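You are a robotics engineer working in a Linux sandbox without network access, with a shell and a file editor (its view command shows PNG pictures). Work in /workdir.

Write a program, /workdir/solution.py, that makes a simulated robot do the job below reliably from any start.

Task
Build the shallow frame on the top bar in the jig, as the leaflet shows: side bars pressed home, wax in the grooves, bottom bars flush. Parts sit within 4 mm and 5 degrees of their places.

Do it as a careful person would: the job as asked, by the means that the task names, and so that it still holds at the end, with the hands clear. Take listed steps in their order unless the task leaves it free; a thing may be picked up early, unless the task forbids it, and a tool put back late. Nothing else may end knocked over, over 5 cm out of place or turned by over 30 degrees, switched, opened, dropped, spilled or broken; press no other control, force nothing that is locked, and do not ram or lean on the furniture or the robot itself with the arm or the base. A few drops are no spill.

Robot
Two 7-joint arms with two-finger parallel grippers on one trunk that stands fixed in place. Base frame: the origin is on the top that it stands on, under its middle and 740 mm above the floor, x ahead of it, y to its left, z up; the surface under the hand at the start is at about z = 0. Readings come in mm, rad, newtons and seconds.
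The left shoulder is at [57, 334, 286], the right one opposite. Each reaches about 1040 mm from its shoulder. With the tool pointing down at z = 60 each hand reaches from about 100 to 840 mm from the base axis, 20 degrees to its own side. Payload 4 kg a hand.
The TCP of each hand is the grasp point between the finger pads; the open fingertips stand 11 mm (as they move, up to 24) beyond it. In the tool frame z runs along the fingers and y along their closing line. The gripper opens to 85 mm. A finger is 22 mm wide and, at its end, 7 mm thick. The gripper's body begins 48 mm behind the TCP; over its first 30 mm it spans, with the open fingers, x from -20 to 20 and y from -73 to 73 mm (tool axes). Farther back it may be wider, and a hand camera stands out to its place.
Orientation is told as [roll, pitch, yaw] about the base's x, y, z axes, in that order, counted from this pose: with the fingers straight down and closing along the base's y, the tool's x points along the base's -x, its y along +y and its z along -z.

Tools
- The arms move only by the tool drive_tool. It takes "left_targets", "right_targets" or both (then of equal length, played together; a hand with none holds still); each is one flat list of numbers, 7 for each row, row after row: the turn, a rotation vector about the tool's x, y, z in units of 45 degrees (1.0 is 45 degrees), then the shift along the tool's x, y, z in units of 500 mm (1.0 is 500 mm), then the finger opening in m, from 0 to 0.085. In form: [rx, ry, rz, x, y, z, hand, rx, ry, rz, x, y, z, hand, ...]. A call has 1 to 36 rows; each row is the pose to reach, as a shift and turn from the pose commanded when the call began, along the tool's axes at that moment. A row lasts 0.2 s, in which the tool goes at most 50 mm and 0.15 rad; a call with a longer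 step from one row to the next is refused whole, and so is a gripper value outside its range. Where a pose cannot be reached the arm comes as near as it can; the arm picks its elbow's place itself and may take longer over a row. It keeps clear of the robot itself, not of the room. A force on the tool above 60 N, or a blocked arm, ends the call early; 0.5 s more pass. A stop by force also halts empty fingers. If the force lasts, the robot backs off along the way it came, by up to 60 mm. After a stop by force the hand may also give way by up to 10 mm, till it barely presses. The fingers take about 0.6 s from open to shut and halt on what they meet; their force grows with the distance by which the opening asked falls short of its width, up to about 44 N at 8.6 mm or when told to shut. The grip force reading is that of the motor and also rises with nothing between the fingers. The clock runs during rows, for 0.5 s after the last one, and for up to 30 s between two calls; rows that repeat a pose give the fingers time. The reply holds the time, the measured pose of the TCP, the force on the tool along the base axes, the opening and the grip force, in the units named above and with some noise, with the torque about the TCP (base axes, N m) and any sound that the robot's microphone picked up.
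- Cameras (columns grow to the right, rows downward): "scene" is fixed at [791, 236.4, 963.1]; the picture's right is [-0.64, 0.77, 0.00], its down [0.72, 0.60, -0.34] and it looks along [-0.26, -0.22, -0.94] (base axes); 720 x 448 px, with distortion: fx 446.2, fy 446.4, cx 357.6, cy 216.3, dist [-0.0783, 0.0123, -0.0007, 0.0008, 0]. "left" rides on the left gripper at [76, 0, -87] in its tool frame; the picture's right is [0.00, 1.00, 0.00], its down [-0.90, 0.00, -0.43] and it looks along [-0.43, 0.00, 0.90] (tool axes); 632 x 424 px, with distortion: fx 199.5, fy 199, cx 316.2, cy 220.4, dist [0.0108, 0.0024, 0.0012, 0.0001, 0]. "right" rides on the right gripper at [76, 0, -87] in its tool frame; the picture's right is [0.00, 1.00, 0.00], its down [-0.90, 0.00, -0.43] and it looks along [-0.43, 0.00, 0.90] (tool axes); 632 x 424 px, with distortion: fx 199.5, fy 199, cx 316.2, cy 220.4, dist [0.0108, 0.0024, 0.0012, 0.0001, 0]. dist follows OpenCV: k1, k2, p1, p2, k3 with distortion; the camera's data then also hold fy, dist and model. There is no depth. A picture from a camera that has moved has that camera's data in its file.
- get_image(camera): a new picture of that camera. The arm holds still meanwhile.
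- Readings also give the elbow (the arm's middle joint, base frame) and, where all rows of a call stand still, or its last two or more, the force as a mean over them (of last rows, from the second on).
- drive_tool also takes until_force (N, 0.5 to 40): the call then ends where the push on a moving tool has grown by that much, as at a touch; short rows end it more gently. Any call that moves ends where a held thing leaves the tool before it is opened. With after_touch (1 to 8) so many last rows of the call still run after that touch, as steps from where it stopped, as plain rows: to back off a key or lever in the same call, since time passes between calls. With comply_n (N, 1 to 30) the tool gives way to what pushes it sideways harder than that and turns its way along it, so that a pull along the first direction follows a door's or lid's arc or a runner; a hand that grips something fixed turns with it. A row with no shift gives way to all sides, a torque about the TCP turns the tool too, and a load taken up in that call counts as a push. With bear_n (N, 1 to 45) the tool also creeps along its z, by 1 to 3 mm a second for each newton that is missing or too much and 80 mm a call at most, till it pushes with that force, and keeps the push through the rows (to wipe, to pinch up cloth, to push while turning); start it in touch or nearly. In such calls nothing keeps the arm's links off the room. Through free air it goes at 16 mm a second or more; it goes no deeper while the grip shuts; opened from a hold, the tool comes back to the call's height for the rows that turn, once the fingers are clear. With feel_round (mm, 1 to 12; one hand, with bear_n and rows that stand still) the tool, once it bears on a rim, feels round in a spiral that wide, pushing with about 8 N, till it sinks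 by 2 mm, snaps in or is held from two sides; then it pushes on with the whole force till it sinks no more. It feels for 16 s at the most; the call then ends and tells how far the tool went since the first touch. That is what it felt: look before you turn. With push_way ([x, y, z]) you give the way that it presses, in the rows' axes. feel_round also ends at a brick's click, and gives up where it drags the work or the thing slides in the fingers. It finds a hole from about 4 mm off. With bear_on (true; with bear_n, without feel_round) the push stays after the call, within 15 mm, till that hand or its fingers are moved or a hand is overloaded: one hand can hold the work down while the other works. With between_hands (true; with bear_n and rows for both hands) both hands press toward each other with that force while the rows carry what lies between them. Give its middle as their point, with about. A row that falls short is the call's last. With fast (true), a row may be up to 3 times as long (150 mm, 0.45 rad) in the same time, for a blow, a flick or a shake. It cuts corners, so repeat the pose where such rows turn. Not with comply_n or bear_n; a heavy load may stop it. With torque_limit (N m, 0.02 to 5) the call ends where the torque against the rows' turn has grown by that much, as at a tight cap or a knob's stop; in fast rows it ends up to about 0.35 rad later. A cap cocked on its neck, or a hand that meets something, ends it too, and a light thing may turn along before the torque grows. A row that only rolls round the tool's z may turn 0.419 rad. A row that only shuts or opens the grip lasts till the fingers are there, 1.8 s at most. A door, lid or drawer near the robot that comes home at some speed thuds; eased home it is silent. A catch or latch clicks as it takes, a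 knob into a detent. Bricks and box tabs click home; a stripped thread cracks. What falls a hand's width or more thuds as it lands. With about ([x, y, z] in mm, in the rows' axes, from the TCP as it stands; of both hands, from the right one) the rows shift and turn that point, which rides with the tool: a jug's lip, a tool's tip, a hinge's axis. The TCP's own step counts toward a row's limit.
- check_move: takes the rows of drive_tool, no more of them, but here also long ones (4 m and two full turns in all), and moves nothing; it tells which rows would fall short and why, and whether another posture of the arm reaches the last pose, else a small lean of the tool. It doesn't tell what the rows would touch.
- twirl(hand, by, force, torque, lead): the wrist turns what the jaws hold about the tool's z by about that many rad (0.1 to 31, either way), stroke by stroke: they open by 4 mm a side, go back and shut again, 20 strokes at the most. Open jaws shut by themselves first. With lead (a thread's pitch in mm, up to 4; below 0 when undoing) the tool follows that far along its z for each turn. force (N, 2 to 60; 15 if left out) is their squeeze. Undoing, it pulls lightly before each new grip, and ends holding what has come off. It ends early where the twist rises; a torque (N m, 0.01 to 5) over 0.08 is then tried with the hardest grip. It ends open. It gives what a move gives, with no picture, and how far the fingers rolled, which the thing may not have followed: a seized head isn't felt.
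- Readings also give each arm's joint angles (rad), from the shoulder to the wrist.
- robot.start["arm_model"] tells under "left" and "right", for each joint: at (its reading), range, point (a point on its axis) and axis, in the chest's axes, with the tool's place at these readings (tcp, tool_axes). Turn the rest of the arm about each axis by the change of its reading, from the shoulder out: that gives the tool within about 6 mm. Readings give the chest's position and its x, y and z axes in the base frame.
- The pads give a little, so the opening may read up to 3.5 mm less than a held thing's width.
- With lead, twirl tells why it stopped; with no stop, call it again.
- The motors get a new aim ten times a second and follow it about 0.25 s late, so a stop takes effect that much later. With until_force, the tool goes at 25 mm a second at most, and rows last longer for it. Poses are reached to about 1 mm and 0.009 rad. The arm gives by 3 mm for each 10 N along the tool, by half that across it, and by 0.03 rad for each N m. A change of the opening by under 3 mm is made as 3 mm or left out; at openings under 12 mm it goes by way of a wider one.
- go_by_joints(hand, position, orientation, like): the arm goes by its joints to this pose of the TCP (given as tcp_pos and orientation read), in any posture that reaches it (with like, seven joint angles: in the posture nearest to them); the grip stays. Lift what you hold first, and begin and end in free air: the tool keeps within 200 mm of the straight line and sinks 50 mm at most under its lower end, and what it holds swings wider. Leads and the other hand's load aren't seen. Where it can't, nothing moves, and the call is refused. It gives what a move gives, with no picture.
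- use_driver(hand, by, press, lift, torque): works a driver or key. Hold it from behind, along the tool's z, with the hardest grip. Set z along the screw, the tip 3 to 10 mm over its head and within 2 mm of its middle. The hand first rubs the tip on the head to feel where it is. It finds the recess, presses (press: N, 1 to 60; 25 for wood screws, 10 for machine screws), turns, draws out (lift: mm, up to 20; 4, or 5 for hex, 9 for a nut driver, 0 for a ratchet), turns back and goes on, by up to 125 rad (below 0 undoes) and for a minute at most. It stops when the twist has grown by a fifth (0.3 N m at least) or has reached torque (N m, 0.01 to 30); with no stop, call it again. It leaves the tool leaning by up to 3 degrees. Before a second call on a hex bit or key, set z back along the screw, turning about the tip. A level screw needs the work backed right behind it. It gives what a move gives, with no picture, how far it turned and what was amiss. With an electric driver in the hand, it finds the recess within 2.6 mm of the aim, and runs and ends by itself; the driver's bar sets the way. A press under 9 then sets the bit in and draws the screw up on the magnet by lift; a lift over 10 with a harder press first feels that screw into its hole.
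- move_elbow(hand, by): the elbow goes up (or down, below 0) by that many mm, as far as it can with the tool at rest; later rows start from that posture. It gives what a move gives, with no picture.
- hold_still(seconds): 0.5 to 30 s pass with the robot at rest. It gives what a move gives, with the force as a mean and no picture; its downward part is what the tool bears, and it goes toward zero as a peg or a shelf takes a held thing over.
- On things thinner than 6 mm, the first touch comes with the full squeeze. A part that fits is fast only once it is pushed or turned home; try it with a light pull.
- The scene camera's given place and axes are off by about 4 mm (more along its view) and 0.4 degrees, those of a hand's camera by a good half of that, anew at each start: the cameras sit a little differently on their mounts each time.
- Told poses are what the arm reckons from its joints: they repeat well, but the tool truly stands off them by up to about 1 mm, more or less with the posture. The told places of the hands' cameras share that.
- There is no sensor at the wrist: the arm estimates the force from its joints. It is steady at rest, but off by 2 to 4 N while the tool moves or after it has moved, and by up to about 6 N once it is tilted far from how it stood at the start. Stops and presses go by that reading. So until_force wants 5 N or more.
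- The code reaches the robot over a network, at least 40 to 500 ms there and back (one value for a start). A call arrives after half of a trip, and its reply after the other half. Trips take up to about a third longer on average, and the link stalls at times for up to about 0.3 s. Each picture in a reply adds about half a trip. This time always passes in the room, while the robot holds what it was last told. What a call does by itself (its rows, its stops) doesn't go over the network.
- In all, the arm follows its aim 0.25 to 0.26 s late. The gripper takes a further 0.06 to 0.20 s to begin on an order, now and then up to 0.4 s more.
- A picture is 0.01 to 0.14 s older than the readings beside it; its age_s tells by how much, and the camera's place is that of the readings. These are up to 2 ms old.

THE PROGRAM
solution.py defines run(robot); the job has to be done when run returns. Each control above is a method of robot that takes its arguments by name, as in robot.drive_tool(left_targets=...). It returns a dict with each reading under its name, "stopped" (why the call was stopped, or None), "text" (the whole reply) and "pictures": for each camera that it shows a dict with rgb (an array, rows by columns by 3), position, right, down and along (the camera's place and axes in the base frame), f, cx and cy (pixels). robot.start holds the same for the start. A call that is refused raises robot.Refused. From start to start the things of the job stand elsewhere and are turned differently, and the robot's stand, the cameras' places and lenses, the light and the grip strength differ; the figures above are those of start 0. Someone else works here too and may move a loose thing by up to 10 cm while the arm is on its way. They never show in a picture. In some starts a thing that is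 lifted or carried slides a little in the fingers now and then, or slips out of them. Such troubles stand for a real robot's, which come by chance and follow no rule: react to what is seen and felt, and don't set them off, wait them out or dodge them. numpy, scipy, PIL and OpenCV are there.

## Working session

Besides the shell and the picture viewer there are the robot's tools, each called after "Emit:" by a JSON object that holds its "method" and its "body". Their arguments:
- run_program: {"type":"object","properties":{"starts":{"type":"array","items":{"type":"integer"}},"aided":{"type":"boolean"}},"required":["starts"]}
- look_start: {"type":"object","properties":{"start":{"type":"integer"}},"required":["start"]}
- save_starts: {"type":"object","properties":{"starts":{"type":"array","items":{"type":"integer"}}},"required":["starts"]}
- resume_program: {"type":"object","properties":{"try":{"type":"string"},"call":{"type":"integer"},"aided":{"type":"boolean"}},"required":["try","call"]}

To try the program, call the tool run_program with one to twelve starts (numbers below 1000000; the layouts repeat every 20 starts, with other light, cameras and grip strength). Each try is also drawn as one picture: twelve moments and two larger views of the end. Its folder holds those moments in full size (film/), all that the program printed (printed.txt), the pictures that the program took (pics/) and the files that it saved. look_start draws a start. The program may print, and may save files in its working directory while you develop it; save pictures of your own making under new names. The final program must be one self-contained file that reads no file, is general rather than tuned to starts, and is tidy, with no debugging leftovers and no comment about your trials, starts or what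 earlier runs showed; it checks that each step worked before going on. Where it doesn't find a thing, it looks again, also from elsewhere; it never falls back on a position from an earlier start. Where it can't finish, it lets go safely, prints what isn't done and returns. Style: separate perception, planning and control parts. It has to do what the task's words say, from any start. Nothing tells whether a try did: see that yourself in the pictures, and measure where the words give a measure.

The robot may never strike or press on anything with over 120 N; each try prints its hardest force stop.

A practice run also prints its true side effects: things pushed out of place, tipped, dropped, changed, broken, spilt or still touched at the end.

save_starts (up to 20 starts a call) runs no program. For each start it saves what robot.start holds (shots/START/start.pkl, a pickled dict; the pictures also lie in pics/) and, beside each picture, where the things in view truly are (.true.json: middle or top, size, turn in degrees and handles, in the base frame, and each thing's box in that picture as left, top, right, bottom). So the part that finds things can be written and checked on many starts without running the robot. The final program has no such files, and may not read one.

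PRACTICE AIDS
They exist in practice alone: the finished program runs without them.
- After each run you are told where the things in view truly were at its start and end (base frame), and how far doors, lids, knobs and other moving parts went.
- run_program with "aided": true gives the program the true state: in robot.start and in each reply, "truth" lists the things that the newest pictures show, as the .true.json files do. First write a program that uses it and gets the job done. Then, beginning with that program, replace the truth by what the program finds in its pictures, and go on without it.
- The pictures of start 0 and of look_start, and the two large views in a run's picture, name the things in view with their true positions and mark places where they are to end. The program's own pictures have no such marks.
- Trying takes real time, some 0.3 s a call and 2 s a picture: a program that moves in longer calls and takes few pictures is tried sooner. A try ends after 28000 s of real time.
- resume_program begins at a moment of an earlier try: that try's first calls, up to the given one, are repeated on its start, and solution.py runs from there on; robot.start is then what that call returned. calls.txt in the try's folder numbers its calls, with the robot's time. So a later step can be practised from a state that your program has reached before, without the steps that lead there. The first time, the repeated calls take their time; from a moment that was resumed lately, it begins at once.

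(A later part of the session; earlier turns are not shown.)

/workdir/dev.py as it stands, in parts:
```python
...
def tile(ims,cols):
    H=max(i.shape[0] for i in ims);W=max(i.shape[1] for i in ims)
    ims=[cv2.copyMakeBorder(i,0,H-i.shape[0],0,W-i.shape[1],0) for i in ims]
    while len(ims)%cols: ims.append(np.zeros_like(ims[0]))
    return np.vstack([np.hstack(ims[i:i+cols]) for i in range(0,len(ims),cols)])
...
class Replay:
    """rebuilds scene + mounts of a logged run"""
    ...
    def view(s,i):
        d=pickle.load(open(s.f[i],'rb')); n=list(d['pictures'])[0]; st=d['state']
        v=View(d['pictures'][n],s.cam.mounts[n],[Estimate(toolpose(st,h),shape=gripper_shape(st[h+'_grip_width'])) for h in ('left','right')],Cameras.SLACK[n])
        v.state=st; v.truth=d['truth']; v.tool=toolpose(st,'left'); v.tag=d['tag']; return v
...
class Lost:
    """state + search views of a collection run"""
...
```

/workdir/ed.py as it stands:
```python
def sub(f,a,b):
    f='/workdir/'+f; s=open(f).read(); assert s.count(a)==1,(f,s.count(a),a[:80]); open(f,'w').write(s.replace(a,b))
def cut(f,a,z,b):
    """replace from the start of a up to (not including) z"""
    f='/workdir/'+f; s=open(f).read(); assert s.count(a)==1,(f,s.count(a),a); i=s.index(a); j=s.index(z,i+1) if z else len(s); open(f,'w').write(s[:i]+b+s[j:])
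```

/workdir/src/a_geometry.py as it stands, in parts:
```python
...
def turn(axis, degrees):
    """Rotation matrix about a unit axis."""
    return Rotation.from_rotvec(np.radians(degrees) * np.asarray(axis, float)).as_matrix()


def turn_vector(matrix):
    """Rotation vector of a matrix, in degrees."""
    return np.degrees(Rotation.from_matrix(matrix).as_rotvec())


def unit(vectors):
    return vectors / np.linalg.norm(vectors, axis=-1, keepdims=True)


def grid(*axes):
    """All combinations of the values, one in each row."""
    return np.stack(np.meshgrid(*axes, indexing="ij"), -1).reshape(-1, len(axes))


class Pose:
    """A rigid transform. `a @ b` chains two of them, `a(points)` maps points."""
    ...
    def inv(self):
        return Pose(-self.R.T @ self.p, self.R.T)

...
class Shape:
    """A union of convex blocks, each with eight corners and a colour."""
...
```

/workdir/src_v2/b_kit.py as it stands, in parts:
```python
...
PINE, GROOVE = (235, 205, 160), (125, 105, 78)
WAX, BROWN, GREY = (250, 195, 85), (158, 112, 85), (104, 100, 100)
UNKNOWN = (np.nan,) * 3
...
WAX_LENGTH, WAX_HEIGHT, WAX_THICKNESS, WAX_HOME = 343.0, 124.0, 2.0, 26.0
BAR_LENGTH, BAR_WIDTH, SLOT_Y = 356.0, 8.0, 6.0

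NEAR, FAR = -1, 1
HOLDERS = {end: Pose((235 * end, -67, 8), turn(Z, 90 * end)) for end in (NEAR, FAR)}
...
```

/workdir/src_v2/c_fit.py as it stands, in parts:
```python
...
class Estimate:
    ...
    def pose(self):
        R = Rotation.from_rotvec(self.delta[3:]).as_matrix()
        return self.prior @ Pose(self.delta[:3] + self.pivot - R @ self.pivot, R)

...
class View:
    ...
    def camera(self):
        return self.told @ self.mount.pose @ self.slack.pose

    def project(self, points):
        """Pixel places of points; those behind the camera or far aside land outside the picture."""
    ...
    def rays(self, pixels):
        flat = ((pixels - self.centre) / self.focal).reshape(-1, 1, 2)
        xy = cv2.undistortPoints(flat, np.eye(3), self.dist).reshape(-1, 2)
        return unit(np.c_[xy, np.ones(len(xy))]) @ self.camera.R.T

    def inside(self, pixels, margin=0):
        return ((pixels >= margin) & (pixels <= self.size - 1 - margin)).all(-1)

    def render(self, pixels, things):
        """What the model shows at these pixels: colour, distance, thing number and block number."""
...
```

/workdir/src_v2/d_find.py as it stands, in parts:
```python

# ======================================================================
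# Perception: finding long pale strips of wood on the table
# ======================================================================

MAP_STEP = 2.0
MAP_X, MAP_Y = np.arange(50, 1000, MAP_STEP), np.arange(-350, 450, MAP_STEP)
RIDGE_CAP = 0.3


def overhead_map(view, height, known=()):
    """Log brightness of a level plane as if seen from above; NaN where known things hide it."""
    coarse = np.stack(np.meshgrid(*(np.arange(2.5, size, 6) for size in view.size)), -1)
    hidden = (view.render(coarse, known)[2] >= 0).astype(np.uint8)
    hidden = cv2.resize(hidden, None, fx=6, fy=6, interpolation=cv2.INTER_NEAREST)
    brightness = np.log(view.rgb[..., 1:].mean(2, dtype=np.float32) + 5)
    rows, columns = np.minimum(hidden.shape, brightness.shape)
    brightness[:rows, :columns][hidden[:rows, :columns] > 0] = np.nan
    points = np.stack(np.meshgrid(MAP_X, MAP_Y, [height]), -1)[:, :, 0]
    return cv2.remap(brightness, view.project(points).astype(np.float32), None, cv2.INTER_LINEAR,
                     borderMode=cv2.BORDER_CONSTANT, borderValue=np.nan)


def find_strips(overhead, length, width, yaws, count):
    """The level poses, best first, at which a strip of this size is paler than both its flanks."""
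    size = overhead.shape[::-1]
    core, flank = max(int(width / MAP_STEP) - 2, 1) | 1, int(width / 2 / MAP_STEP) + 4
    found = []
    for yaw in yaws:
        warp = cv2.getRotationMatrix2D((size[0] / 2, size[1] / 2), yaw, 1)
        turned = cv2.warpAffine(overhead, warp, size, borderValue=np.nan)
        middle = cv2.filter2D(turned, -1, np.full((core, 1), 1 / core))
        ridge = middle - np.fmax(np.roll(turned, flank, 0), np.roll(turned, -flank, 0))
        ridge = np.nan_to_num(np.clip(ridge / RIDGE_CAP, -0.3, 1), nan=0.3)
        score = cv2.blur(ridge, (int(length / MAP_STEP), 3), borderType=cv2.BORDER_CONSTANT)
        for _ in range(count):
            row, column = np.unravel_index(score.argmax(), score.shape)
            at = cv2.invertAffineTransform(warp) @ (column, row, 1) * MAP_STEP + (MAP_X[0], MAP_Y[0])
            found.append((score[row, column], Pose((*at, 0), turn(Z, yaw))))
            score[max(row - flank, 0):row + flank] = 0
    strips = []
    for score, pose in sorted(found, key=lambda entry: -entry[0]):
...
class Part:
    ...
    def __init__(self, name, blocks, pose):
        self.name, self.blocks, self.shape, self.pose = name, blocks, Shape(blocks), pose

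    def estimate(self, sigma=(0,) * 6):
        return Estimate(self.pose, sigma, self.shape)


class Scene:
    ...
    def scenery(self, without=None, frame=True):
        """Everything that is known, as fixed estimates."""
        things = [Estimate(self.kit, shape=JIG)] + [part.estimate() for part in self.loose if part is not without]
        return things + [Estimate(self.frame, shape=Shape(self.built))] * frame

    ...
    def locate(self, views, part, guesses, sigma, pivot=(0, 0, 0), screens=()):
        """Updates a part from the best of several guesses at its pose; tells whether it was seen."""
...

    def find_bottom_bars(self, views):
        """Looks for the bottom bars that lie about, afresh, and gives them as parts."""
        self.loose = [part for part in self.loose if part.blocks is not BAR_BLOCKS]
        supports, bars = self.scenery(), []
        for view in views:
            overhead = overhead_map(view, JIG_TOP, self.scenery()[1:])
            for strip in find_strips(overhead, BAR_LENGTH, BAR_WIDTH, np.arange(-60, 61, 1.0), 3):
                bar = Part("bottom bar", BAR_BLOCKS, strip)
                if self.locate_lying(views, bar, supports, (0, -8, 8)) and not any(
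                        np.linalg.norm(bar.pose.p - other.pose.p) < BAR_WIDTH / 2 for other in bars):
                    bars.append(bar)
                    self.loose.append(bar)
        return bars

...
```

View /workdir/v/a.png

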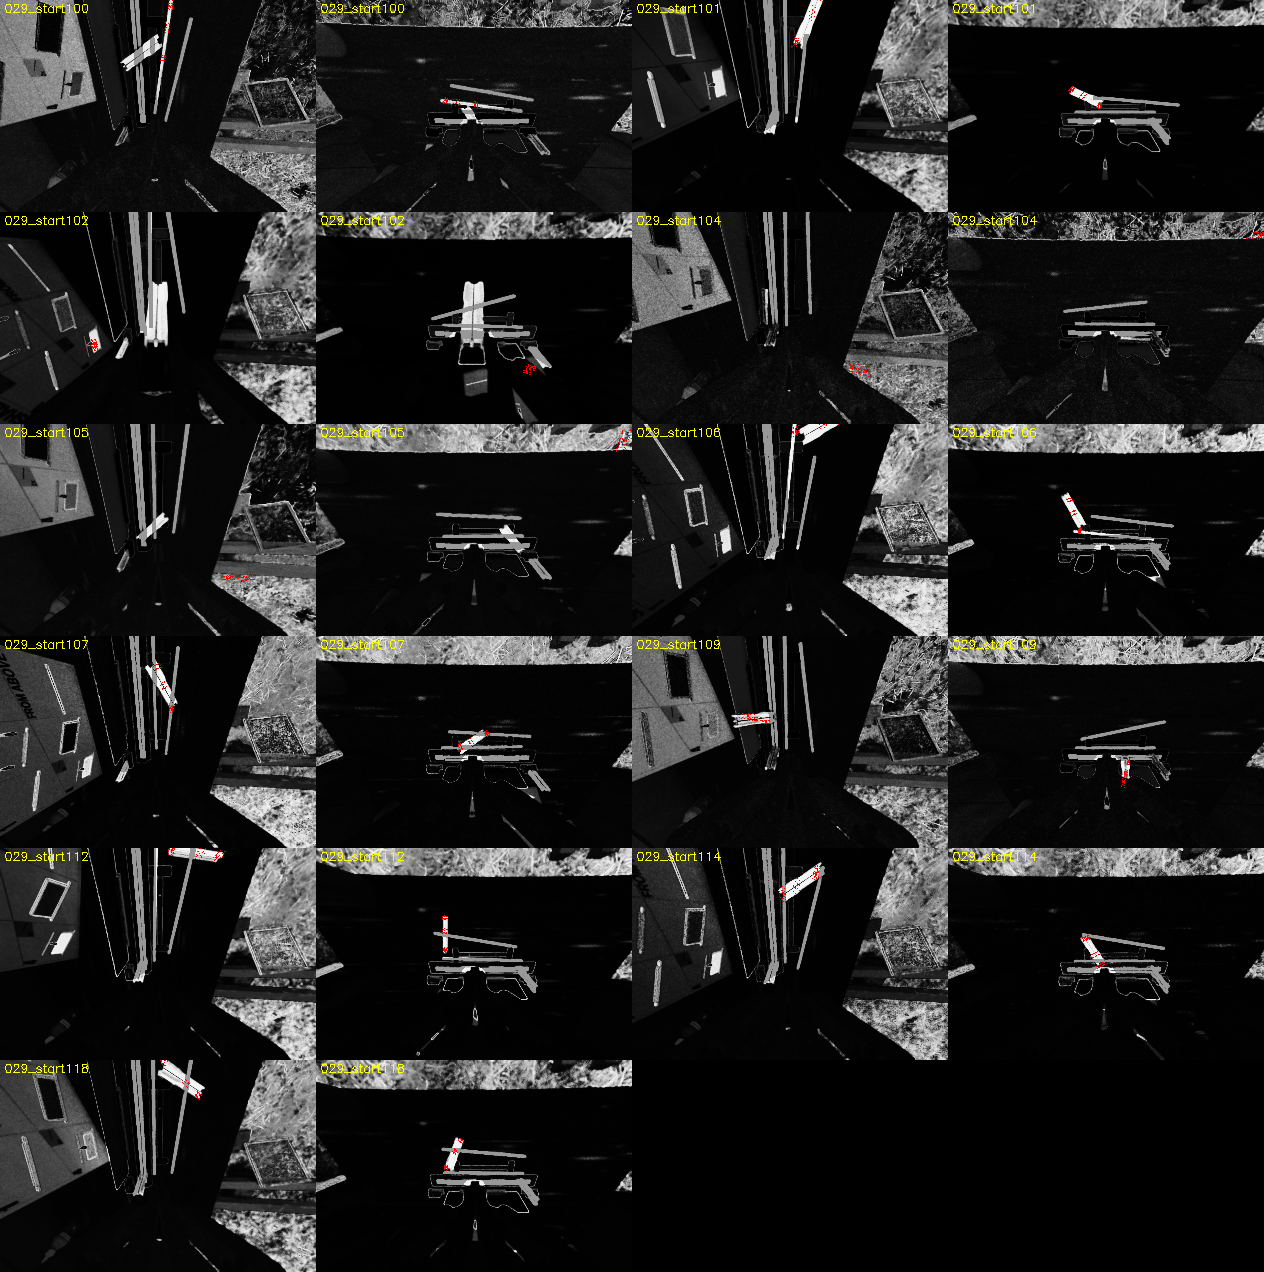

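```bash
cd /workdir && rm src/d_cloud.py && python - <<'E'
from ed import *
sub('src/d_find.py','''

# ======================================================================
# Perception: what is known of the things on the table
''','''

# ======================================================================
# Perception: finding a part that may lie anywhere, by its colour
# ======================================================================

MATERIALS = (GREY, BROWN, PINE, WAX)
TINT_SPREAD = np.array([0.03, 0.05, 0.3])
TABLE_END, TABLE_SIDE = 430.0, 300.0
SEARCH_SPACE = grid(np.arange(-TABLE_END, TABLE_END, 7), np.arange(-200, TABLE_SIDE, 5), np.arange(3, 160, 7))


class Sighting:
    """Where a view shows a material that the known things do not account for."""

    def __init__(self, view, scenery, material, kit):
        self.view = view
        pixels = np.stack(np.meshgrid(*(np.arange(0.5, size - 1, 2) for size in view.size)), -1)
        model, self.distance, _, _ = view.render(pixels, scenery)
        warmth = np.array([colour[0] / colour[2] for colour in MATERIALS])
        expected = abs(model[..., :1] / model[..., 2:] - warmth).argmin(-1)
        ground = kit.inv(view.camera.p + view.rays(pixels) * self.distance.reshape(-1, 1)).reshape(model.shape)
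        expected[np.isnan(model[..., 0]) | (abs(ground[..., 0]) > TABLE_END) | (ground[..., 1] > TABLE_SIDE)] = -1
        rgb = cv2.resize(view.rgb.astype(np.float32), expected.shape[::-1], interpolation=cv2.INTER_AREA)
        red, green, blue = np.log(rgb + 5).transpose(2, 0, 1)
        tint = np.stack([red - green, blue - green, green], -1)
        table, jig, pine = (np.median(tint[expected == number], axis=0) for number in range(3))
        typical = np.array([table, jig, pine, table + (pine - table) * (2.4, 2.4, 0.5)])
        likeness = (1 + (((tint[..., None, :] - typical) / TINT_SPREAD) ** 2).sum(-1) / 4) ** -3
        number = MATERIALS.index(material)
        self.vote = 2 * likeness[..., number] / likeness.sum(-1) - 1
        accounted = cv2.dilate((expected == number).astype(np.uint8), np.ones((3, 3))) > 0
        self.vote[accounted] = np.minimum(self.vote[accounted], 0.1)
        self.vote[expected < 0] = np.minimum(self.vote[expected < 0], 0)

    def votes(self, points):
        """For each point, from 1 if the material shows there to -1 if not; 0 if the point is hidden."""
        pixels = self.view.project(points)
        column, row = np.moveaxis(np.clip(pixels // 2, 0, self.view.size // 2 - 1).astype(int), -1, 0)
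        free = np.linalg.norm(points - self.view.camera.p, axis=-1) < self.distance[row, column] + 2
        return self.vote[row, column] * (free & self.view.inside(pixels))

    def dismiss(self, points):
        """Takes away the votes within the outline of these points."""
        outline = cv2.convexHull((self.view.project(points) / 2).astype(np.int32))
        within = cv2.fillConvexPoly(np.zeros(self.vote.shape, np.uint8), outline, 1) > 0
        self.vote[within] = np.minimum(self.vote[within], 0)


def rough_pose(sightings, size, space):
    """The pose of a box of this size that explains most of the votes, by random search; or None."""
    strength = sum(sighting.votes(space) for sighting in sightings)
    if strength.max() < 1.5:
        return None
    random = np.random.default_rng(0)
    a, b = random.choice(space[strength > 0.5 * strength.max()], (2, 3000)) + random.normal(size=(2, 3000, 3))
    along = unit(b - a)
    across = unit(np.cross(along, random.normal(size=a.shape)))
    axes = np.roll(np.stack([along, across, np.cross(along, across)], -1), size.argmax(), -1)
    centres, turns = (a + b) / 2, Rotation.from_matrix(axes)
    body = grid(*(np.linspace(-0.5, 0.5, int(np.sqrt(extent / 2))) * max(extent - 6, 0) for extent in size))
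    for spread in np.geomspace(20, 1, 12):
        axes = turns.as_matrix()
        points, score = centres[:, None] + np.einsum("nab,kb->nka", axes, body), 0
        for sighting in sightings:
            area = abs(np.einsum("na,nab->nb", unit(centres - sighting.view.camera.p), axes)) @ (1 / size)
            score = score + area * sighting.votes(points).mean(1)
        parents = np.repeat(np.argsort(-score)[:30], 40)
        noise = spread * random.normal(size=(len(parents), 6)) * random.random((len(parents), 6)) ** 2
        noise[::40] = 0
        centres = centres[parents] + turns[parents].apply(noise[:, :3])
        turns = turns[parents] * Rotation.from_rotvec(noise[:, 3:] * 2 / (size.sum() - size))
    return Pose(centres[0], turns[0].as_matrix())


# ======================================================================
# Perception: what is known of the things on the table
''')
sub('src/d_find.py','''        self.name, self.blocks, self.shape, self.pose = name, blocks, Shape(blocks), pose
''','''        self.name, self.blocks, self.shape, self.pose = name, blocks, Shape(blocks), pose
        self.corners = self.shape.corners.reshape(-1, 3)
        self.size = np.ptp(self.corners, axis=0)
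        self.middle = self.corners.min(0) + self.size / 2
''')
sub('src/d_find.py','''    def find_bottom_bars(self, views):''','''    def locate_anywhere(self, views, part):
        """Updates a part that may have fallen to any place; tells whether it was seen."""
        sightings = [Sighting(view, self.scenery(without=part), part.blocks[-1][1], self.kit) for view in views]
        for _ in range(3):
            box = rough_pose(sightings, part.size, self.kit(SEARCH_SPACE))
            if box is None:
                return False
            if self.locate_about(views, part, box, 2.5):
                return True
            for sighting in sightings:
                sighting.dismiss(box(part.corners - part.middle))
        return False

    def locate_about(self, views, part, box, play):
        """Updates a part whose middle is near a pose, whichever end is which and however it is rolled."""
        length, width, _ = np.eye(3)[np.argsort(-part.size)]
        swing = np.degrees(2 * play / (part.size.sum() - part.size))
        guesses = [box @ Pose(R=turn(width, flip) @ turn(length, roll * swing @ length)) @ Pose(-part.middle)
                   for flip in (0, 180) for roll in (0, -2, 2)]
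        return self.locate(views, part, guesses, (play, play, play, *swing), part.middle)

    def find_bottom_bars(self, views):''')
E
cat > t13.py <<'E'
from dev import *
import sys
ims=[]
_bf=best_fit; SUP=[]
def best_fit(v,g,s):
    b=_bf(v,g,s); SUP.append([round(x.support,2) for x in g]); return b
import dev; dev.best_fit=best_fit
for d in sorted(sum([glob.glob('runs/%s*/state.pk'%a) for a in sys.argv[1:]],[])):
    r=d.split('/')[1]; L=Lost(r); sc=L.scene; p=L.part; t=time.process_time()
    sc.loose.remove(p); n=len(sc.find_bottom_bars(L.views[2:3]+L.views[:1])); sc.loose.append(p); t1=time.process_time(); SUP.clear()
    ok=sc.locate_anywhere(L.views,p); t2=time.process_time(); pose=p.pose
    c=pose(p.middle); T=min(L.truth[::-1],key=lambda t:np.linalg.norm(t['centre']-c))
    print(r,ok,'bars',n,'err',(c-T['centre']).round(1),'tilt %.0f/%d'%(np.degrees(np.arccos(pose.R[2,2])),T['tilt']),'yaw %.0f/%d'%(np.degrees(np.arctan2(pose.R[1,0],pose.R[0,0])),T['yaw']),'t %.1f %.1f'%(t1-t,t2-t1),np.array(SUP).tolist())
E
(python t13.py 029 > v/o1.txt &  python t13.py 030 > v/o2.txt; wait); cat v/o1.txt v/o2.txt
```

```text
029_start100 True bars 2 err [0.  0.8 0.4] tilt 70/70 yaw 92/-90 t 2.5 7.3 [[0.87, 0.84, 0.92, 0.53, 0.51, 0.49]]
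029_start101 True bars 1 err [0.8 0.1 0.2] tilt 95/95 yaw -96/83 t 2.3 6.4 [[0.56, 0.57, 0.53, 0.87, 0.84, 0.84]]
029_start102 True bars 0 err [  14.9   83.9 -234.8] tilt 91/25 yaw -74/1 t 1.4 11.8 [[0.32, 0.46, 0.37, 0.32, 0.44, 0.43], [0.21, 0.29, 0.25, 0.28, 0.27, 0.31], [0.7, 0.8, 0.54, 0.56, 0.62, 0.7]]
029_start104 True bars 3 err [-101.8 -149.   -11.7] tilt 89/91 yaw -79/87 t 2.1 5.4 [[0.34, 0.41, 0.22, 0.49, 0.32, 0.37]]
029_start105 True bars 2 err [ 0.4  2.1 -0.7] tilt 79/79 yaw 103/-90 t 1.7 6.5 [[0.55, 0.57, 0.56, 0.81, 0.77, 0.81]]
029_start106 True bars 2 err [-0.1  0.4 -0. ] tilt 90/90 yaw -156/-48 t 1.4 5.5 [[0.88, 0.84, 0.89, 0.45, 0.48, 0.45]]
029_start107 True bars 2 err [-0.6 -0.9 -0.4] tilt 97/97 yaw -89/-89 t 1.5 6.7 [[0.85, 0.74, 0.9, 0.54, 0.54, 0.39]]
029_start109 True bars 2 err [ 1.8  0.8 -0.6] tilt 35/35 yaw 92/-90 t 2.1 6.3 [[0.76, 0.45, 0.65, 0.46, 0.5, 0.45]]
029_start112 True bars 2 err [ 0.5 -0.8 -1.4] tilt 90/90 yaw 174/174 t 1.4 6.0 [[0.63, 0.75, 0.48, 0.72, 0.66, 0.72]]
029_start114 True bars 2 err [-0.8 -0.3  0.3] tilt 96/96 yaw -86/90 t 2.1 5.9 [[0.94, 0.92, 0.92, 0.57, 0.6, 0.56]]
029_start118 True bars 2 err [-0.3 -0.8  0.4] tilt 95/96 yaw 67/91 t 2.3 6.9 [[0.53, 0.46, 0.53, 0.8, 0.77, 0.86]]
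030_start120 True bars 0 err [ 0.1 -0.3  0. ] tilt 97/97 yaw -175/-175 t 1.4 7.9 [[0.82, 0.73, 0.82, 0.86, 0.82, 0.76]]
030_start121 False bars 2 err [-19.1  24.3 151.4] tilt 0/0 yaw -0/180 t 1.9 13.0 [[0.24, 0.28, 0.2, 0.24, 0.27, 0.28], [0.13, 0.12, 0.09, 0.1, 0.11, 0.13], [0.05, 0.04, 0.07, 0.04, 0.06, 0.06]]
030_start122 True bars 0 err [-0.7 -0.8  0.6] tilt 94/95 yaw -1/179 t 0.6 5.5 [[0.96, 0.96, 0.96, 0.96, 0.96, 0.96]]
030_start123 True bars 0 err [-0.4 -0.3 -0.2] tilt 86/97 yaw -0/-180 t 0.5 6.4 [[0.74, 0.74, 0.75, 0.75, 0.75, 0.76]]
030_start125 False bars 2 err [  2.8 -54.7 -14. ] tilt 2/8 yaw 0/-177 t 1.8 12.5 [[0.05, 0.06, 0.05, 0.05, 0.05, 0.05], [0.12, 0.04, 0.06, 0.13, 0.04, 0.06], [0.07, 0.14, 0.03, 0.05, 0.04, 0.12]]
030_start126 False bars 2 err [ 19.7 -43.7  13.9] tilt 1/26 yaw 0/-178 t 1.9 10.4 [[0.05, 0.08, 0.05, 0.02, 0.05, 0.06], [0.26, 0.28, 0.28, 0.29, 0.28, 0.27]]
030_start127 False bars 2 err [ 10.9 -41.8  11.7] tilt 1/21 yaw 0/-176 t 1.9 12.8 [[0.04, 0.04, 0.03, 0.05, 0.03, 0.04], [0.06, 0.07, 0.08, 0.05, 0.07, 0.07], [0.05, 0.06, 0.05, 0.04, 0.03, 0.08]]
030_start129 True bars 2 err [4.7 4.2 0.7] tilt 9/4 yaw -0/180 t 2.4 6.3 [[0.69, 0.74, 0.73, 0.76, 0.77, 0.73]]
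030_start132 True bars 2 err [-0.4  0.4  0.8] tilt 177/3 yaw -180/180 t 2.0 6.8 [[0.97, 0.96, 0.97, 0.97, 0.96, 0.96]]
030_start134 True bars 1 err [-1.3 -1.1 -0. ] tilt 83/97 yaw -173/-173 t 1.9 5.4 [[0.96, 0.95, 0.96, 0.96, 0.96, 0.95]]
030_start138 True bars 2 err [-0.3  0.9  0.9] tilt 180/0 yaw 180/180 t 1.9 5.2 [[0.92, 0.9, 0.87, 0.91, 0.89, 0.88]]
```

```bash
cd /workdir && cat > t14.py <<'E'
from dev import *
import sys
ims=[]
for r in sys.argv[1:]:
    L=Lost(r); sc=L.scene; p=L.part
    S=[Sighting(v,sc.scenery(without=p),p.blocks[-1][1],sc.kit) for v in L.views]
    pose=rough_pose(S,p.size,sc.kit(SEARCH_SPACE)); print(r,pose.p,turn_vector(pose.R))
    ims+=[cv2.resize(s.view.rgb[:,:,::-1],(316,212),interpolation=cv2.INTER_AREA) for s in S]
    for s in S:
        im=cv2.cvtColor(((s.vote+1)*127).astype(np.uint8),cv2.COLOR_GRAY2BGR)
        for q in s.view.project(pose(p.corners-p.middle)): cv2.circle(im,tuple(int(x/2) for x in q),1,(0,0,255))
        cv2.putText(im,r,(4,12),0,.4,(0,255,255)); ims.append(im)
cv2.imwrite('v/a.png',tile(ims,6))
E
rm -f v/a.png; python t14.py 030_start125 030_start127 029_start104
```

```text
030_start125 [732.62  -4.05  -3.03] [  61.43 -109.49   71.16]
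030_start127 [704.57 -12.15  49.24] [ 89.02  43.38 -58.25]
029_start104 [ 593.68 -157.9    16.38] [ 72.96 -61.42 -69.46]
```

View /workdir/v/a.png

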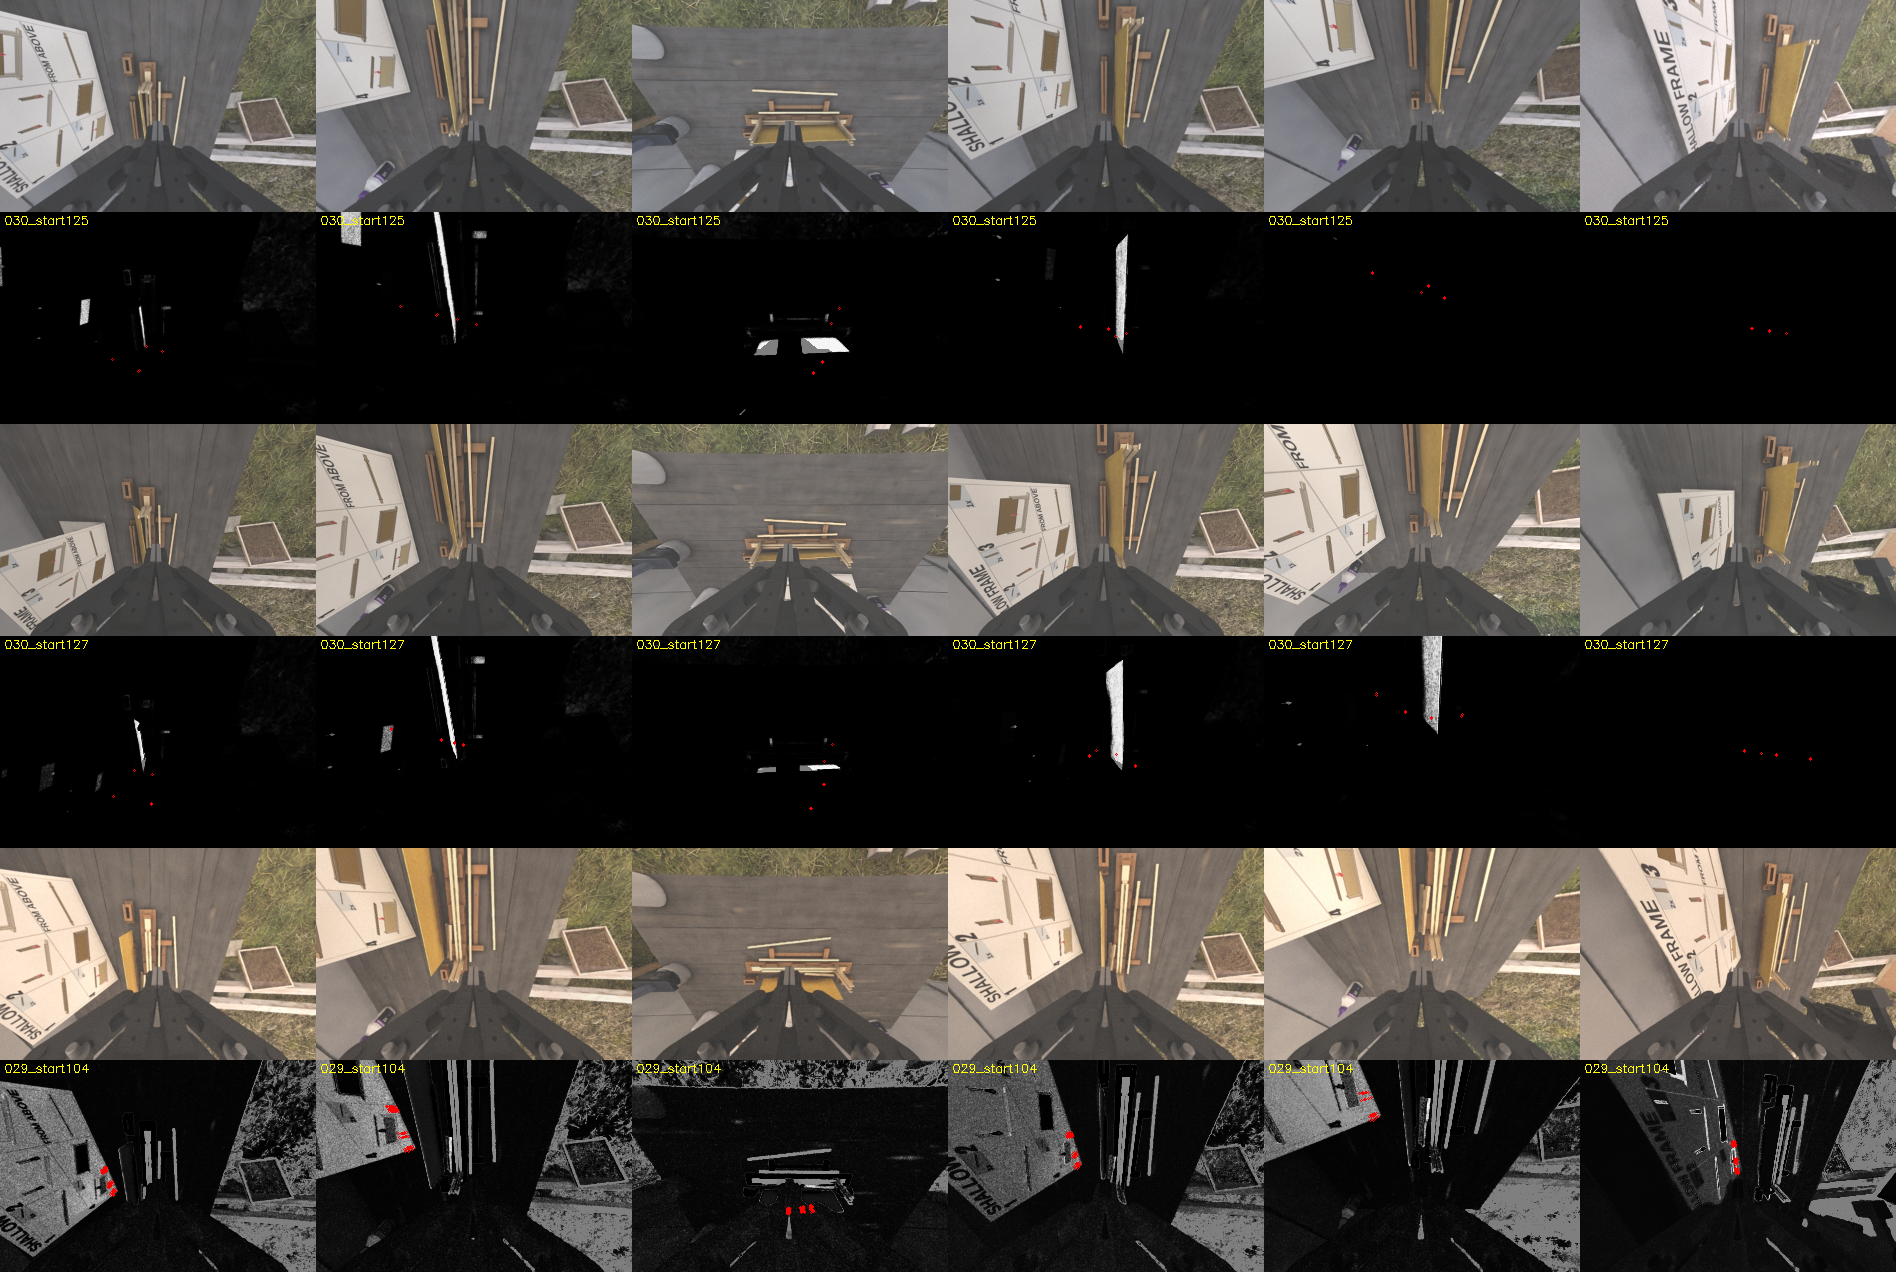

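```bash
cd /workdir && cat > t11.py <<'E'
from dev import *
A={k:[] for k in ('jig','pine top','pine side','wax','paper')}
for d in sorted(glob.glob('runs/028_*'))+sorted(glob.glob('runs/026_*'))[:6]:
    R=Replay(d.split('/')[1]); sc=R.scene
    for i in (0,1,3):
        v=R.sv[i]; px=np.stack(np.meshgrid(*(np.arange(0.5,s-1,2) for s in v.size)),-1)
        m,dist,_,_=v.render(px,sc.scenery()); w=np.array([c[0]/c[2] for c in MATERIALS]); e=abs(m[...,:1]/m[...,2:]-w).argmin(-1); e[np.isnan(m[...,0])]=-1
        g=sc.kit.inv(v.camera.p+v.rays(px)*dist.reshape(-1,1)).reshape(m.shape)
        rgb=cv2.resize(v.rgb.astype(np.float32),e.shape[::-1],interpolation=cv2.INTER_AREA); r,gr,b=np.log(rgb+5).transpose(2,0,1); t=np.stack([r-gr,b-gr,gr],-1)
        tab=np.median(t[(e==0)&(abs(g[...,0])<430)&(g[...,1]<300)&(g[...,1]>-130)],0)
        er=lambda k:cv2.erode(k.astype(np.uint8),np.ones((2,2)))>0
        for k,mask in (('jig',er(e==1)),('pine top',er((e==2)&(m[...,0]>220))),('pine side',er((e==2)&(m[...,0]<180))),('wax',er(e==3)),('paper',(e==0)&(g[...,1]<-170)&(g[...,1]>-350)&(abs(g[...,0])<200)&(gr>tab[2]+.3))):
            if mask.sum()>30: A[k].append(np.r_[np.median(t[mask],0)-tab,np.subtract(*np.percentile(t[mask],[84,16],axis=0))/2])
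np.set_printoptions(precision=3)
for k,a in A.items(): a=np.array(a); print(k,len(a),'mean',a[:,:3].mean(0),'sd',a[:,:3].std(0),'within',a[:,3:].mean(0))
E
python t11.py
```

```text
jig 54 mean [ 0.153 -0.149 -0.045] sd [0.02  0.02  0.084] within [0.037 0.048 0.191]
pine top 54 mean [ 0.048 -0.142  0.627] sd [0.029 0.018 0.092] within [0.022 0.02  0.154]
pine side 54 mean [ 0.076 -0.144  0.221] sd [0.008 0.012 0.132] within [0.009 0.016 0.135]
wax 54 mean [ 0.145 -0.403  0.242] sd [0.016 0.059 0.185] within [0.008 0.026 0.035]
paper 54 mean [ 0.005 -0.025  0.639] sd [0.005 0.011 0.031] within [0.007 0.009 0.071]
```

```bash
cd /workdir && python - <<'E'
from ed import *
cut('src/d_find.py','MATERIALS = (GREY','TABLE_END, TABLE_SIDE','''# Log red to green, log blue to green and log green of each material, less those of the table.
TINTS = {GREY: (0, 0, 0), BROWN: (0.15, -0.15, -0.05), PINE: (0.06, -0.14, 0.45),
         WAX: (0.145, -0.4, 0.25), PAPER: (0, -0.025, 0.65)}
TINT_SPREAD = (0.03, 0.05, 0.3)
''')
cut('src/d_find.py','''        warmth = np.array([colour[0]''','''    def votes(self, points):''','''        ground = kit.inv(view.camera.p + view.rays(pixels) * self.distance.reshape(-1, 1)).reshape(model.shape)
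        on_table = (abs(ground[..., 0]) < TABLE_END) & (ground[..., 1] < TABLE_SIDE) & np.isfinite(model[..., 0])
        bare = on_table & (ground[..., 2] < 1) & (ground[..., 1] > LEAFLET_Y)
        rgb = cv2.resize(view.rgb.astype(np.float32), model.shape[1::-1], interpolation=cv2.INTER_AREA)
        red, green, blue = np.log(rgb + 5).transpose(2, 0, 1)
        tint = np.stack([red - green, blue - green, green], -1)
        tint -= np.median(tint[bare], axis=0)
        likeness = {colour: (1 + (((tint - typical) / TINT_SPREAD) ** 2).sum(-1) / 4) ** -3
                    for colour, typical in TINTS.items()}
        self.vote = 2 * likeness[material] / sum(likeness.values()) - 1
        same = abs(model[..., 0] / model[..., 2] - material[0] / material[2]) < 0.2
        moot = (cv2.dilate(same.astype(np.uint8), np.ones((3, 3))) > 0) | ~on_table
        self.vote[moot] = np.minimum(self.vote[moot], 0)

''')
sub('src/d_find.py','''        return self.vote[row, column] * (free & self.view.inside(pixels))''','''        return np.where(points[..., 2] < -3, -1, self.vote[row, column] * (free & self.view.inside(pixels)))''')
sub('src/b_kit.py','''WAX, BROWN, GREY = (250, 195, 85), (158, 112, 85), (104, 100, 100)''','''WAX, BROWN, GREY, PAPER = (250, 195, 85), (158, 112, 85), (104, 100, 100), (220, 215, 210)''')
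sub('src/b_kit.py','''BAR_LENGTH, BAR_WIDTH, SLOT_Y = 356.0, 8.0, 6.0
''','''BAR_LENGTH, BAR_WIDTH, SLOT_Y = 356.0, 8.0, 6.0
LEAFLET_Y = -127.0
''')
sub('t13.py',"SUP.append([round(x.support,2) for x in g])","SUP.append([round(x.support,2) for x in g]+[round(b.expected)])")
E
(python t13.py 029 > v/o1.txt &  python t13.py 030 > v/o2.txt; wait); cat v/o1.txt v/o2.txt
```

```text
029_start100 False bars 2 err [-194.6  -79.6   42.2] tilt 1/70 yaw -91/-90 t 2.2 11.4 [[0.12, 0.13, 0.18, 0.1, 0.18, 0.12, 526.0], [0.35, 0.32, 0.35, 0.31, 0.3, 0.28, 319.0], [0.36, 0.28, 0.37, 0.34, 0.33, 0.36, 267.0]]
029_start101 True bars 1 err [0.8 0.1 0.2] tilt 95/95 yaw -95/83 t 2.0 5.5 [[0.55, 0.56, 0.55, 0.87, 0.81, 0.85, 560.0]]
029_start102 True bars 0 err [ -56.   -24.9 -224.7] tilt 88/25 yaw -92/1 t 1.6 5.4 [[0.28, 0.12, 0.48, 0.21, 0.36, 0.14, 315.0]]
029_start104 True bars 3 err [-1.   0.2 -1.6] tilt 92/91 yaw -93/87 t 1.6 5.3 [[0.76, 0.49, 0.74, 0.57, 0.56, 0.38, 279.0]]
029_start105 True bars 2 err [-2.4 -2.4 -7.3] tilt 77/79 yaw 47/-90 t 1.7 8.3 [[0.08, 0.09, 0.06, 0.09, 0.1, 0.09, 505.0], [0.41, 0.44, 0.47, 0.45, 0.41, 0.44, 274.0]]
029_start106 True bars 2 err [-0.   0.5 -0.1] tilt 90/90 yaw -159/-48 t 1.1 5.4 [[0.84, 0.76, 0.89, 0.47, 0.45, 0.5, 532.0]]
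029_start107 True bars 2 err [-0.7 -1.  -0.4] tilt 97/97 yaw -95/-89 t 1.5 6.0 [[0.47, 0.36, 0.51, 0.49, 0.75, 0.36, 591.0]]
029_start109 True bars 2 err [ 1.8  0.8 -0.8] tilt 35/35 yaw 91/-90 t 1.8 5.3 [[0.52, 0.47, 0.45, 0.75, 0.37, 0.67, 477.0]]
029_start112 True bars 2 err [ 0.5 -0.7 -1.4] tilt 90/90 yaw -6/174 t 1.9 5.7 [[0.47, 0.74, 0.75, 0.74, 0.69, 0.73, 476.0]]
029_start114 True bars 2 err [-0.8 -0.3  0.3] tilt 96/96 yaw -82/90 t 1.7 4.7 [[0.54, 0.6, 0.59, 0.93, 0.94, 0.93, 590.0]]
029_start118 True bars 2 err [-0.4 -0.8  0.2] tilt 95/96 yaw -117/91 t 2.3 4.9 [[0.53, 0.48, 0.53, 0.8, 0.78, 0.86, 567.0]]
030_start120 True bars 0 err [ 0.1 -0.3  0. ] tilt 97/97 yaw -175/-175 t 1.1 6.3 [[0.86, 0.82, 0.82, 0.82, 0.81, 0.82, 277.0]]
030_start121 True bars 2 err [-1.1  0.9  0.4] tilt 0/0 yaw -0/180 t 2.0 6.6 [[0.78, 0.8, 0.77, 0.83, 0.82, 0.75, 176.0]]
030_start122 True bars 0 err [-0.7 -0.8  0.6] tilt 94/95 yaw 179/179 t 0.6 6.3 [[0.96, 0.96, 0.96, 0.96, 0.96, 0.96, 275.0]]
030_start123 True bars 0 err [-0.5 -0.3 -0.2] tilt 86/97 yaw -0/-180 t 0.4 5.8 [[0.75, 0.75, 0.75, 0.76, 0.75, 0.75, 277.0]]
030_start125 True bars 2 err [ 1.6 -1.1 -0.7] tilt 8/8 yaw 3/-177 t 1.7 6.2 [[0.84, 0.82, 0.82, 0.83, 0.83, 0.81, 192.0]]
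030_start126 True bars 2 err [-0.8 -0.2  0.2] tilt 154/26 yaw -178/-178 t 1.7 6.0 [[0.86, 0.88, 0.79, 0.87, 0.81, 0.88, 247.0]]
030_start127 True bars 2 err [ 0.4  1.1 -0.1] tilt 21/21 yaw 4/-176 t 1.6 6.5 [[0.92, 0.93, 0.93, 0.92, 0.92, 0.93, 224.0]]
030_start129 True bars 2 err [-0.8 -0.8  0.3] tilt 176/4 yaw 180/180 t 2.2 6.0 [[0.92, 0.9, 0.84, 0.92, 0.83, 0.92, 191.0]]
030_start132 True bars 2 err [-0.4  0.4  0.9] tilt 177/3 yaw -180/180 t 1.8 6.2 [[0.96, 0.96, 0.97, 0.95, 0.96, 0.96, 179.0]]
030_start134 True bars 1 err [-1.3 -1.1 -0. ] tilt 97/97 yaw -173/-173 t 1.7 5.9 [[0.96, 0.96, 0.95, 0.96, 0.95, 0.96, 274.0]]
030_start138 True bars 2 err [-0.3  0.9  0.9] tilt 180/0 yaw 180/180 t 1.9 5.5 [[0.92, 0.9, 0.88, 0.91, 0.88, 0.88, 174.0]]
```

```bash
cd /workdir && sed -i 's/L=Lost(r); sc=L.scene; p=L.part$/L=Lost(r); sc=L.scene; p=L.part; sc.loose.remove(p); sc.find_bottom_bars(L.views[2:3]+L.views[:1]); sc.loose.append(p)/; s/ims+=\[cv2.resize.*$//' t14.py && rm -f v/a.png; python t14.py 029_start100 029_start105 029_start107
```

```text
029_start100 [ 642.37 -181.21   34.65] [-37.64 115.92 -62.47]
029_start105 [ 597.44 -187.08   34.52] [-54.69 -44.64  37.18]
029_start107 [522.2  108.55  14.28] [ 54.34 -74.41  -9.66]
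```

View /workdir/v/a.png

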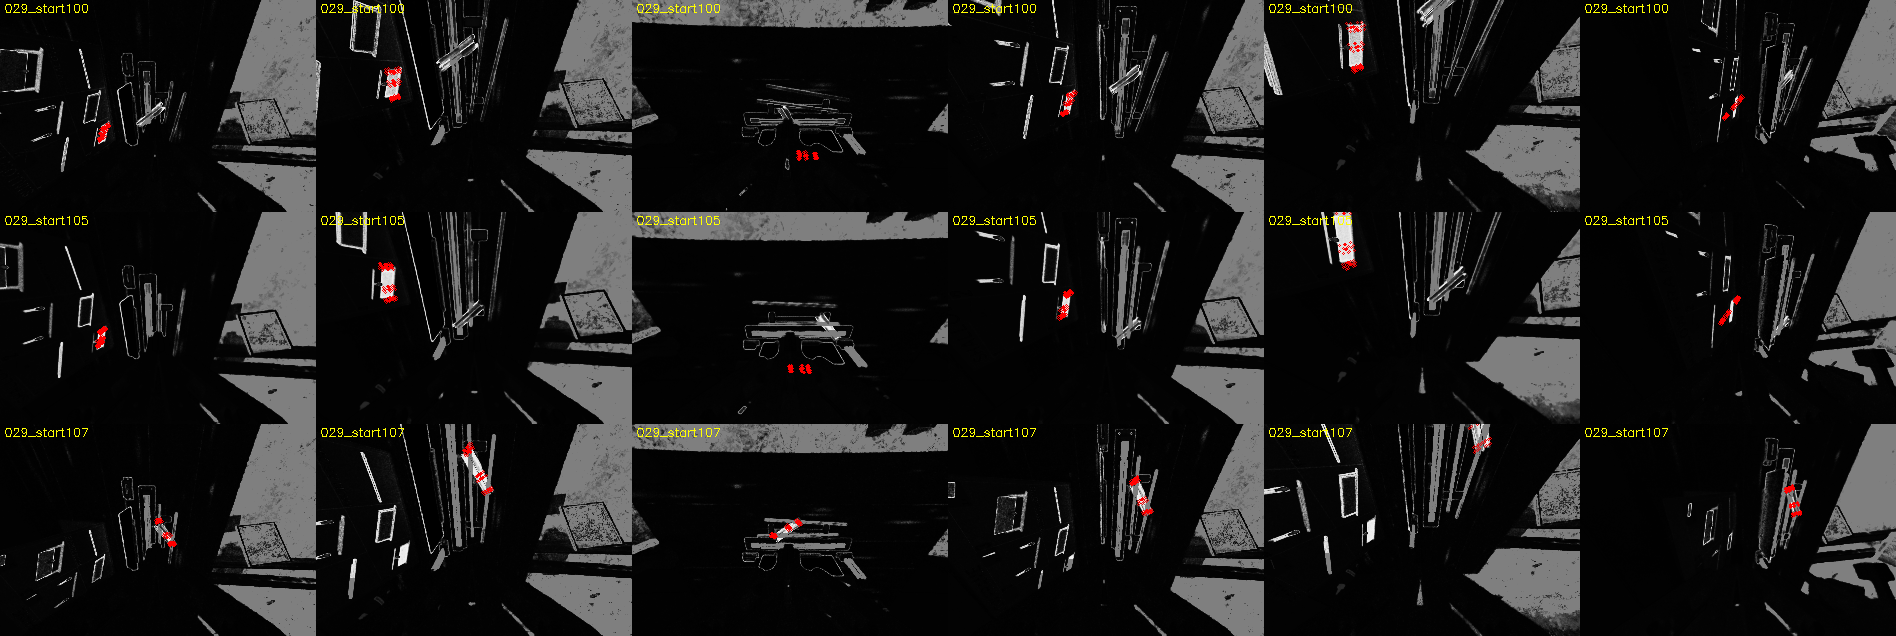

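```bash
cd /workdir && python - <<'E'
from ed import *
sub('src/d_find.py','''TINTS = {GREY: (0, 0, 0), BROWN: (0.15, -0.15, -0.05), PINE: (0.06, -0.14, 0.45),
         WAX: (0.145, -0.4, 0.25), PAPER: (0, -0.025, 0.65)}''','''TINTS = {GREY: (0, 0, 0), BROWN: (0.15, -0.15, -0.05), PINE: (0.06, -0.14, 0.45), WAX: (0.145, -0.4, 0.25)}''')
sub('src/d_find.py','''        on_table = (abs(ground[..., 0]) < TABLE_END) & (ground[..., 1] < TABLE_SIDE) & np.isfinite(model[..., 0])
        bare = on_table & (ground[..., 2] < 1) & (ground[..., 1] > LEAFLET_Y)
''','''        x, y, z = np.moveaxis(ground, -1, 0)
        on_table = (abs(x) < TABLE_END) & (LEAFLET_Y - 20 < y) & (y < TABLE_SIDE) & np.isfinite(model[..., 0])
''')
sub('src/d_find.py','np.median(tint[bare], axis=0)','np.median(tint[on_table & (z < 1)], axis=0)')
sub('src/d_find.py','np.arange(-200, TABLE_SIDE, 5)','np.arange(LEAFLET_Y, TABLE_SIDE, 5)')
sub('src/b_kit.py','''WAX, BROWN, GREY, PAPER = (250, 195, 85), (158, 112, 85), (104, 100, 100), (220, 215, 210)''','''WAX, BROWN, GREY = (250, 195, 85), (158, 112, 85), (104, 100, 100)''')
E
(python t13.py 029 > v/o1.txt &  python t13.py 030 > v/o2.txt; wait); cat v/o1.txt v/o2.txt
```

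```text
029_start100 True bars 2 err [-0.   0.8  0.4] tilt 70/70 yaw -88/-90 t 2.3 5.7 [[0.91, 0.93, 0.9, 0.54, 0.54, 0.52, 510.0]]
029_start101 True bars 1 err [0.8 0.1 0.2] tilt 95/95 yaw -95/83 t 2.1 6.1 [[0.88, 0.81, 0.85, 0.57, 0.57, 0.54, 558.0]]
029_start102 True bars 0 err [ -57.7  -21.5 -224.6] tilt 88/25 yaw -92/1 t 1.8 9.2 [[0.18, 0.29, 0.39, 0.34, 0.45, 0.17, 370.0], [0.36, 0.22, 0.43, 0.24, 0.56, 0.17, 344.0]]
029_start104 True bars 3 err [-1.   0.2 -2. ] tilt 91/91 yaw 87/87 t 2.0 5.5 [[0.76, 0.5, 0.74, 0.57, 0.56, 0.34, 282.0]]
029_start105 True bars 2 err [ 0.4  2.  -0.7] tilt 79/79 yaw -77/-90 t 1.6 4.9 [[0.55, 0.56, 0.56, 0.81, 0.79, 0.81, 494.0]]
029_start106 True bars 2 err [-0.1  0.4 -0.1] tilt 90/90 yaw -158/-48 t 1.4 5.4 [[0.47, 0.48, 0.5, 0.87, 0.79, 0.89, 532.0]]
029_start107 True bars 2 err [-0.6 -0.8 -0.4] tilt 97/97 yaw -90/-89 t 1.4 5.3 [[0.9, 0.88, 0.86, 0.56, 0.6, 0.55, 576.0]]
029_start109 True bars 2 err [ 1.8  0.7 -0.7] tilt 35/35 yaw 91/-90 t 1.4 5.8 [[0.76, 0.5, 0.65, 0.49, 0.46, 0.5, 482.0]]
029_start112 True bars 2 err [ 0.5 -0.7 -1.5] tilt 90/90 yaw 174/174 t 1.9 4.4 [[0.74, 0.73, 0.71, 0.62, 0.72, 0.45, 475.0]]
029_start114 True bars 2 err [-0.8 -0.4  0.3] tilt 96/96 yaw -87/90 t 1.8 5.1 [[0.55, 0.57, 0.56, 0.94, 0.92, 0.94, 574.0]]
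029_start118 True bars 2 err [-0.3 -0.9  0.5] tilt 95/96 yaw -112/91 t 2.1 6.4 [[0.84, 0.77, 0.86, 0.54, 0.46, 0.54, 560.0]]
030_start120 True bars 0 err [ 0.1 -0.3  0. ] tilt 97/97 yaw -175/-175 t 1.2 6.0 [[0.82, 0.87, 0.82, 0.82, 0.82, 0.82, 277.0]]
030_start121 True bars 2 err [-1.1  0.8  0.4] tilt 180/0 yaw 0/180 t 2.1 6.8 [[0.87, 0.78, 0.87, 0.88, 0.87, 0.87, 163.0]]
030_start122 True bars 0 err [-0.7 -0.8  0.6] tilt 86/95 yaw -1/179 t 0.5 6.9 [[0.96, 0.96, 0.96, 0.96, 0.96, 0.96, 275.0]]
030_start123 True bars 0 err [-0.4 -0.3 -0.2] tilt 86/97 yaw -0/-180 t 0.5 6.1 [[0.75, 0.75, 0.75, 0.75, 0.76, 0.75, 277.0]]
030_start125 True bars 2 err [ 1.7 -1.1 -0.7] tilt 8/8 yaw -177/-177 t 1.6 6.2 [[0.83, 0.76, 0.83, 0.82, 0.83, 0.81, 192.0]]
030_start126 True bars 2 err [-0.8 -0.2  0.2] tilt 26/26 yaw 2/-178 t 1.8 5.3 [[0.86, 0.83, 0.88, 0.86, 0.88, 0.78, 247.0]]
030_start127 True bars 2 err [ 0.4  1.2 -0.1] tilt 159/21 yaw -176/-176 t 1.5 6.3 [[0.92, 0.93, 0.93, 0.92, 0.92, 0.92, 224.0]]
030_start129 True bars 2 err [-0.9 -0.8  0.3] tilt 4/4 yaw -0/180 t 2.2 5.5 [[0.83, 0.92, 0.84, 0.84, 0.85, 0.92, 191.0]]
030_start132 True bars 2 err [-0.4  0.4  0.8] tilt 3/3 yaw 0/180 t 1.8 7.0 [[0.96, 0.95, 0.97, 0.96, 0.97, 0.95, 179.0]]
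030_start134 True bars 1 err [-1.3 -1.1 -0. ] tilt 83/97 yaw -173/-173 t 1.5 5.5 [[0.96, 0.96, 0.95, 0.96, 0.96, 0.96, 274.0]]
030_start138 True bars 2 err [-0.3  0.9  0.9] tilt 180/0 yaw 180/180 t 1.6 7.2 [[0.91, 0.9, 0.88, 0.91, 0.88, 0.89, 174.0]]
```

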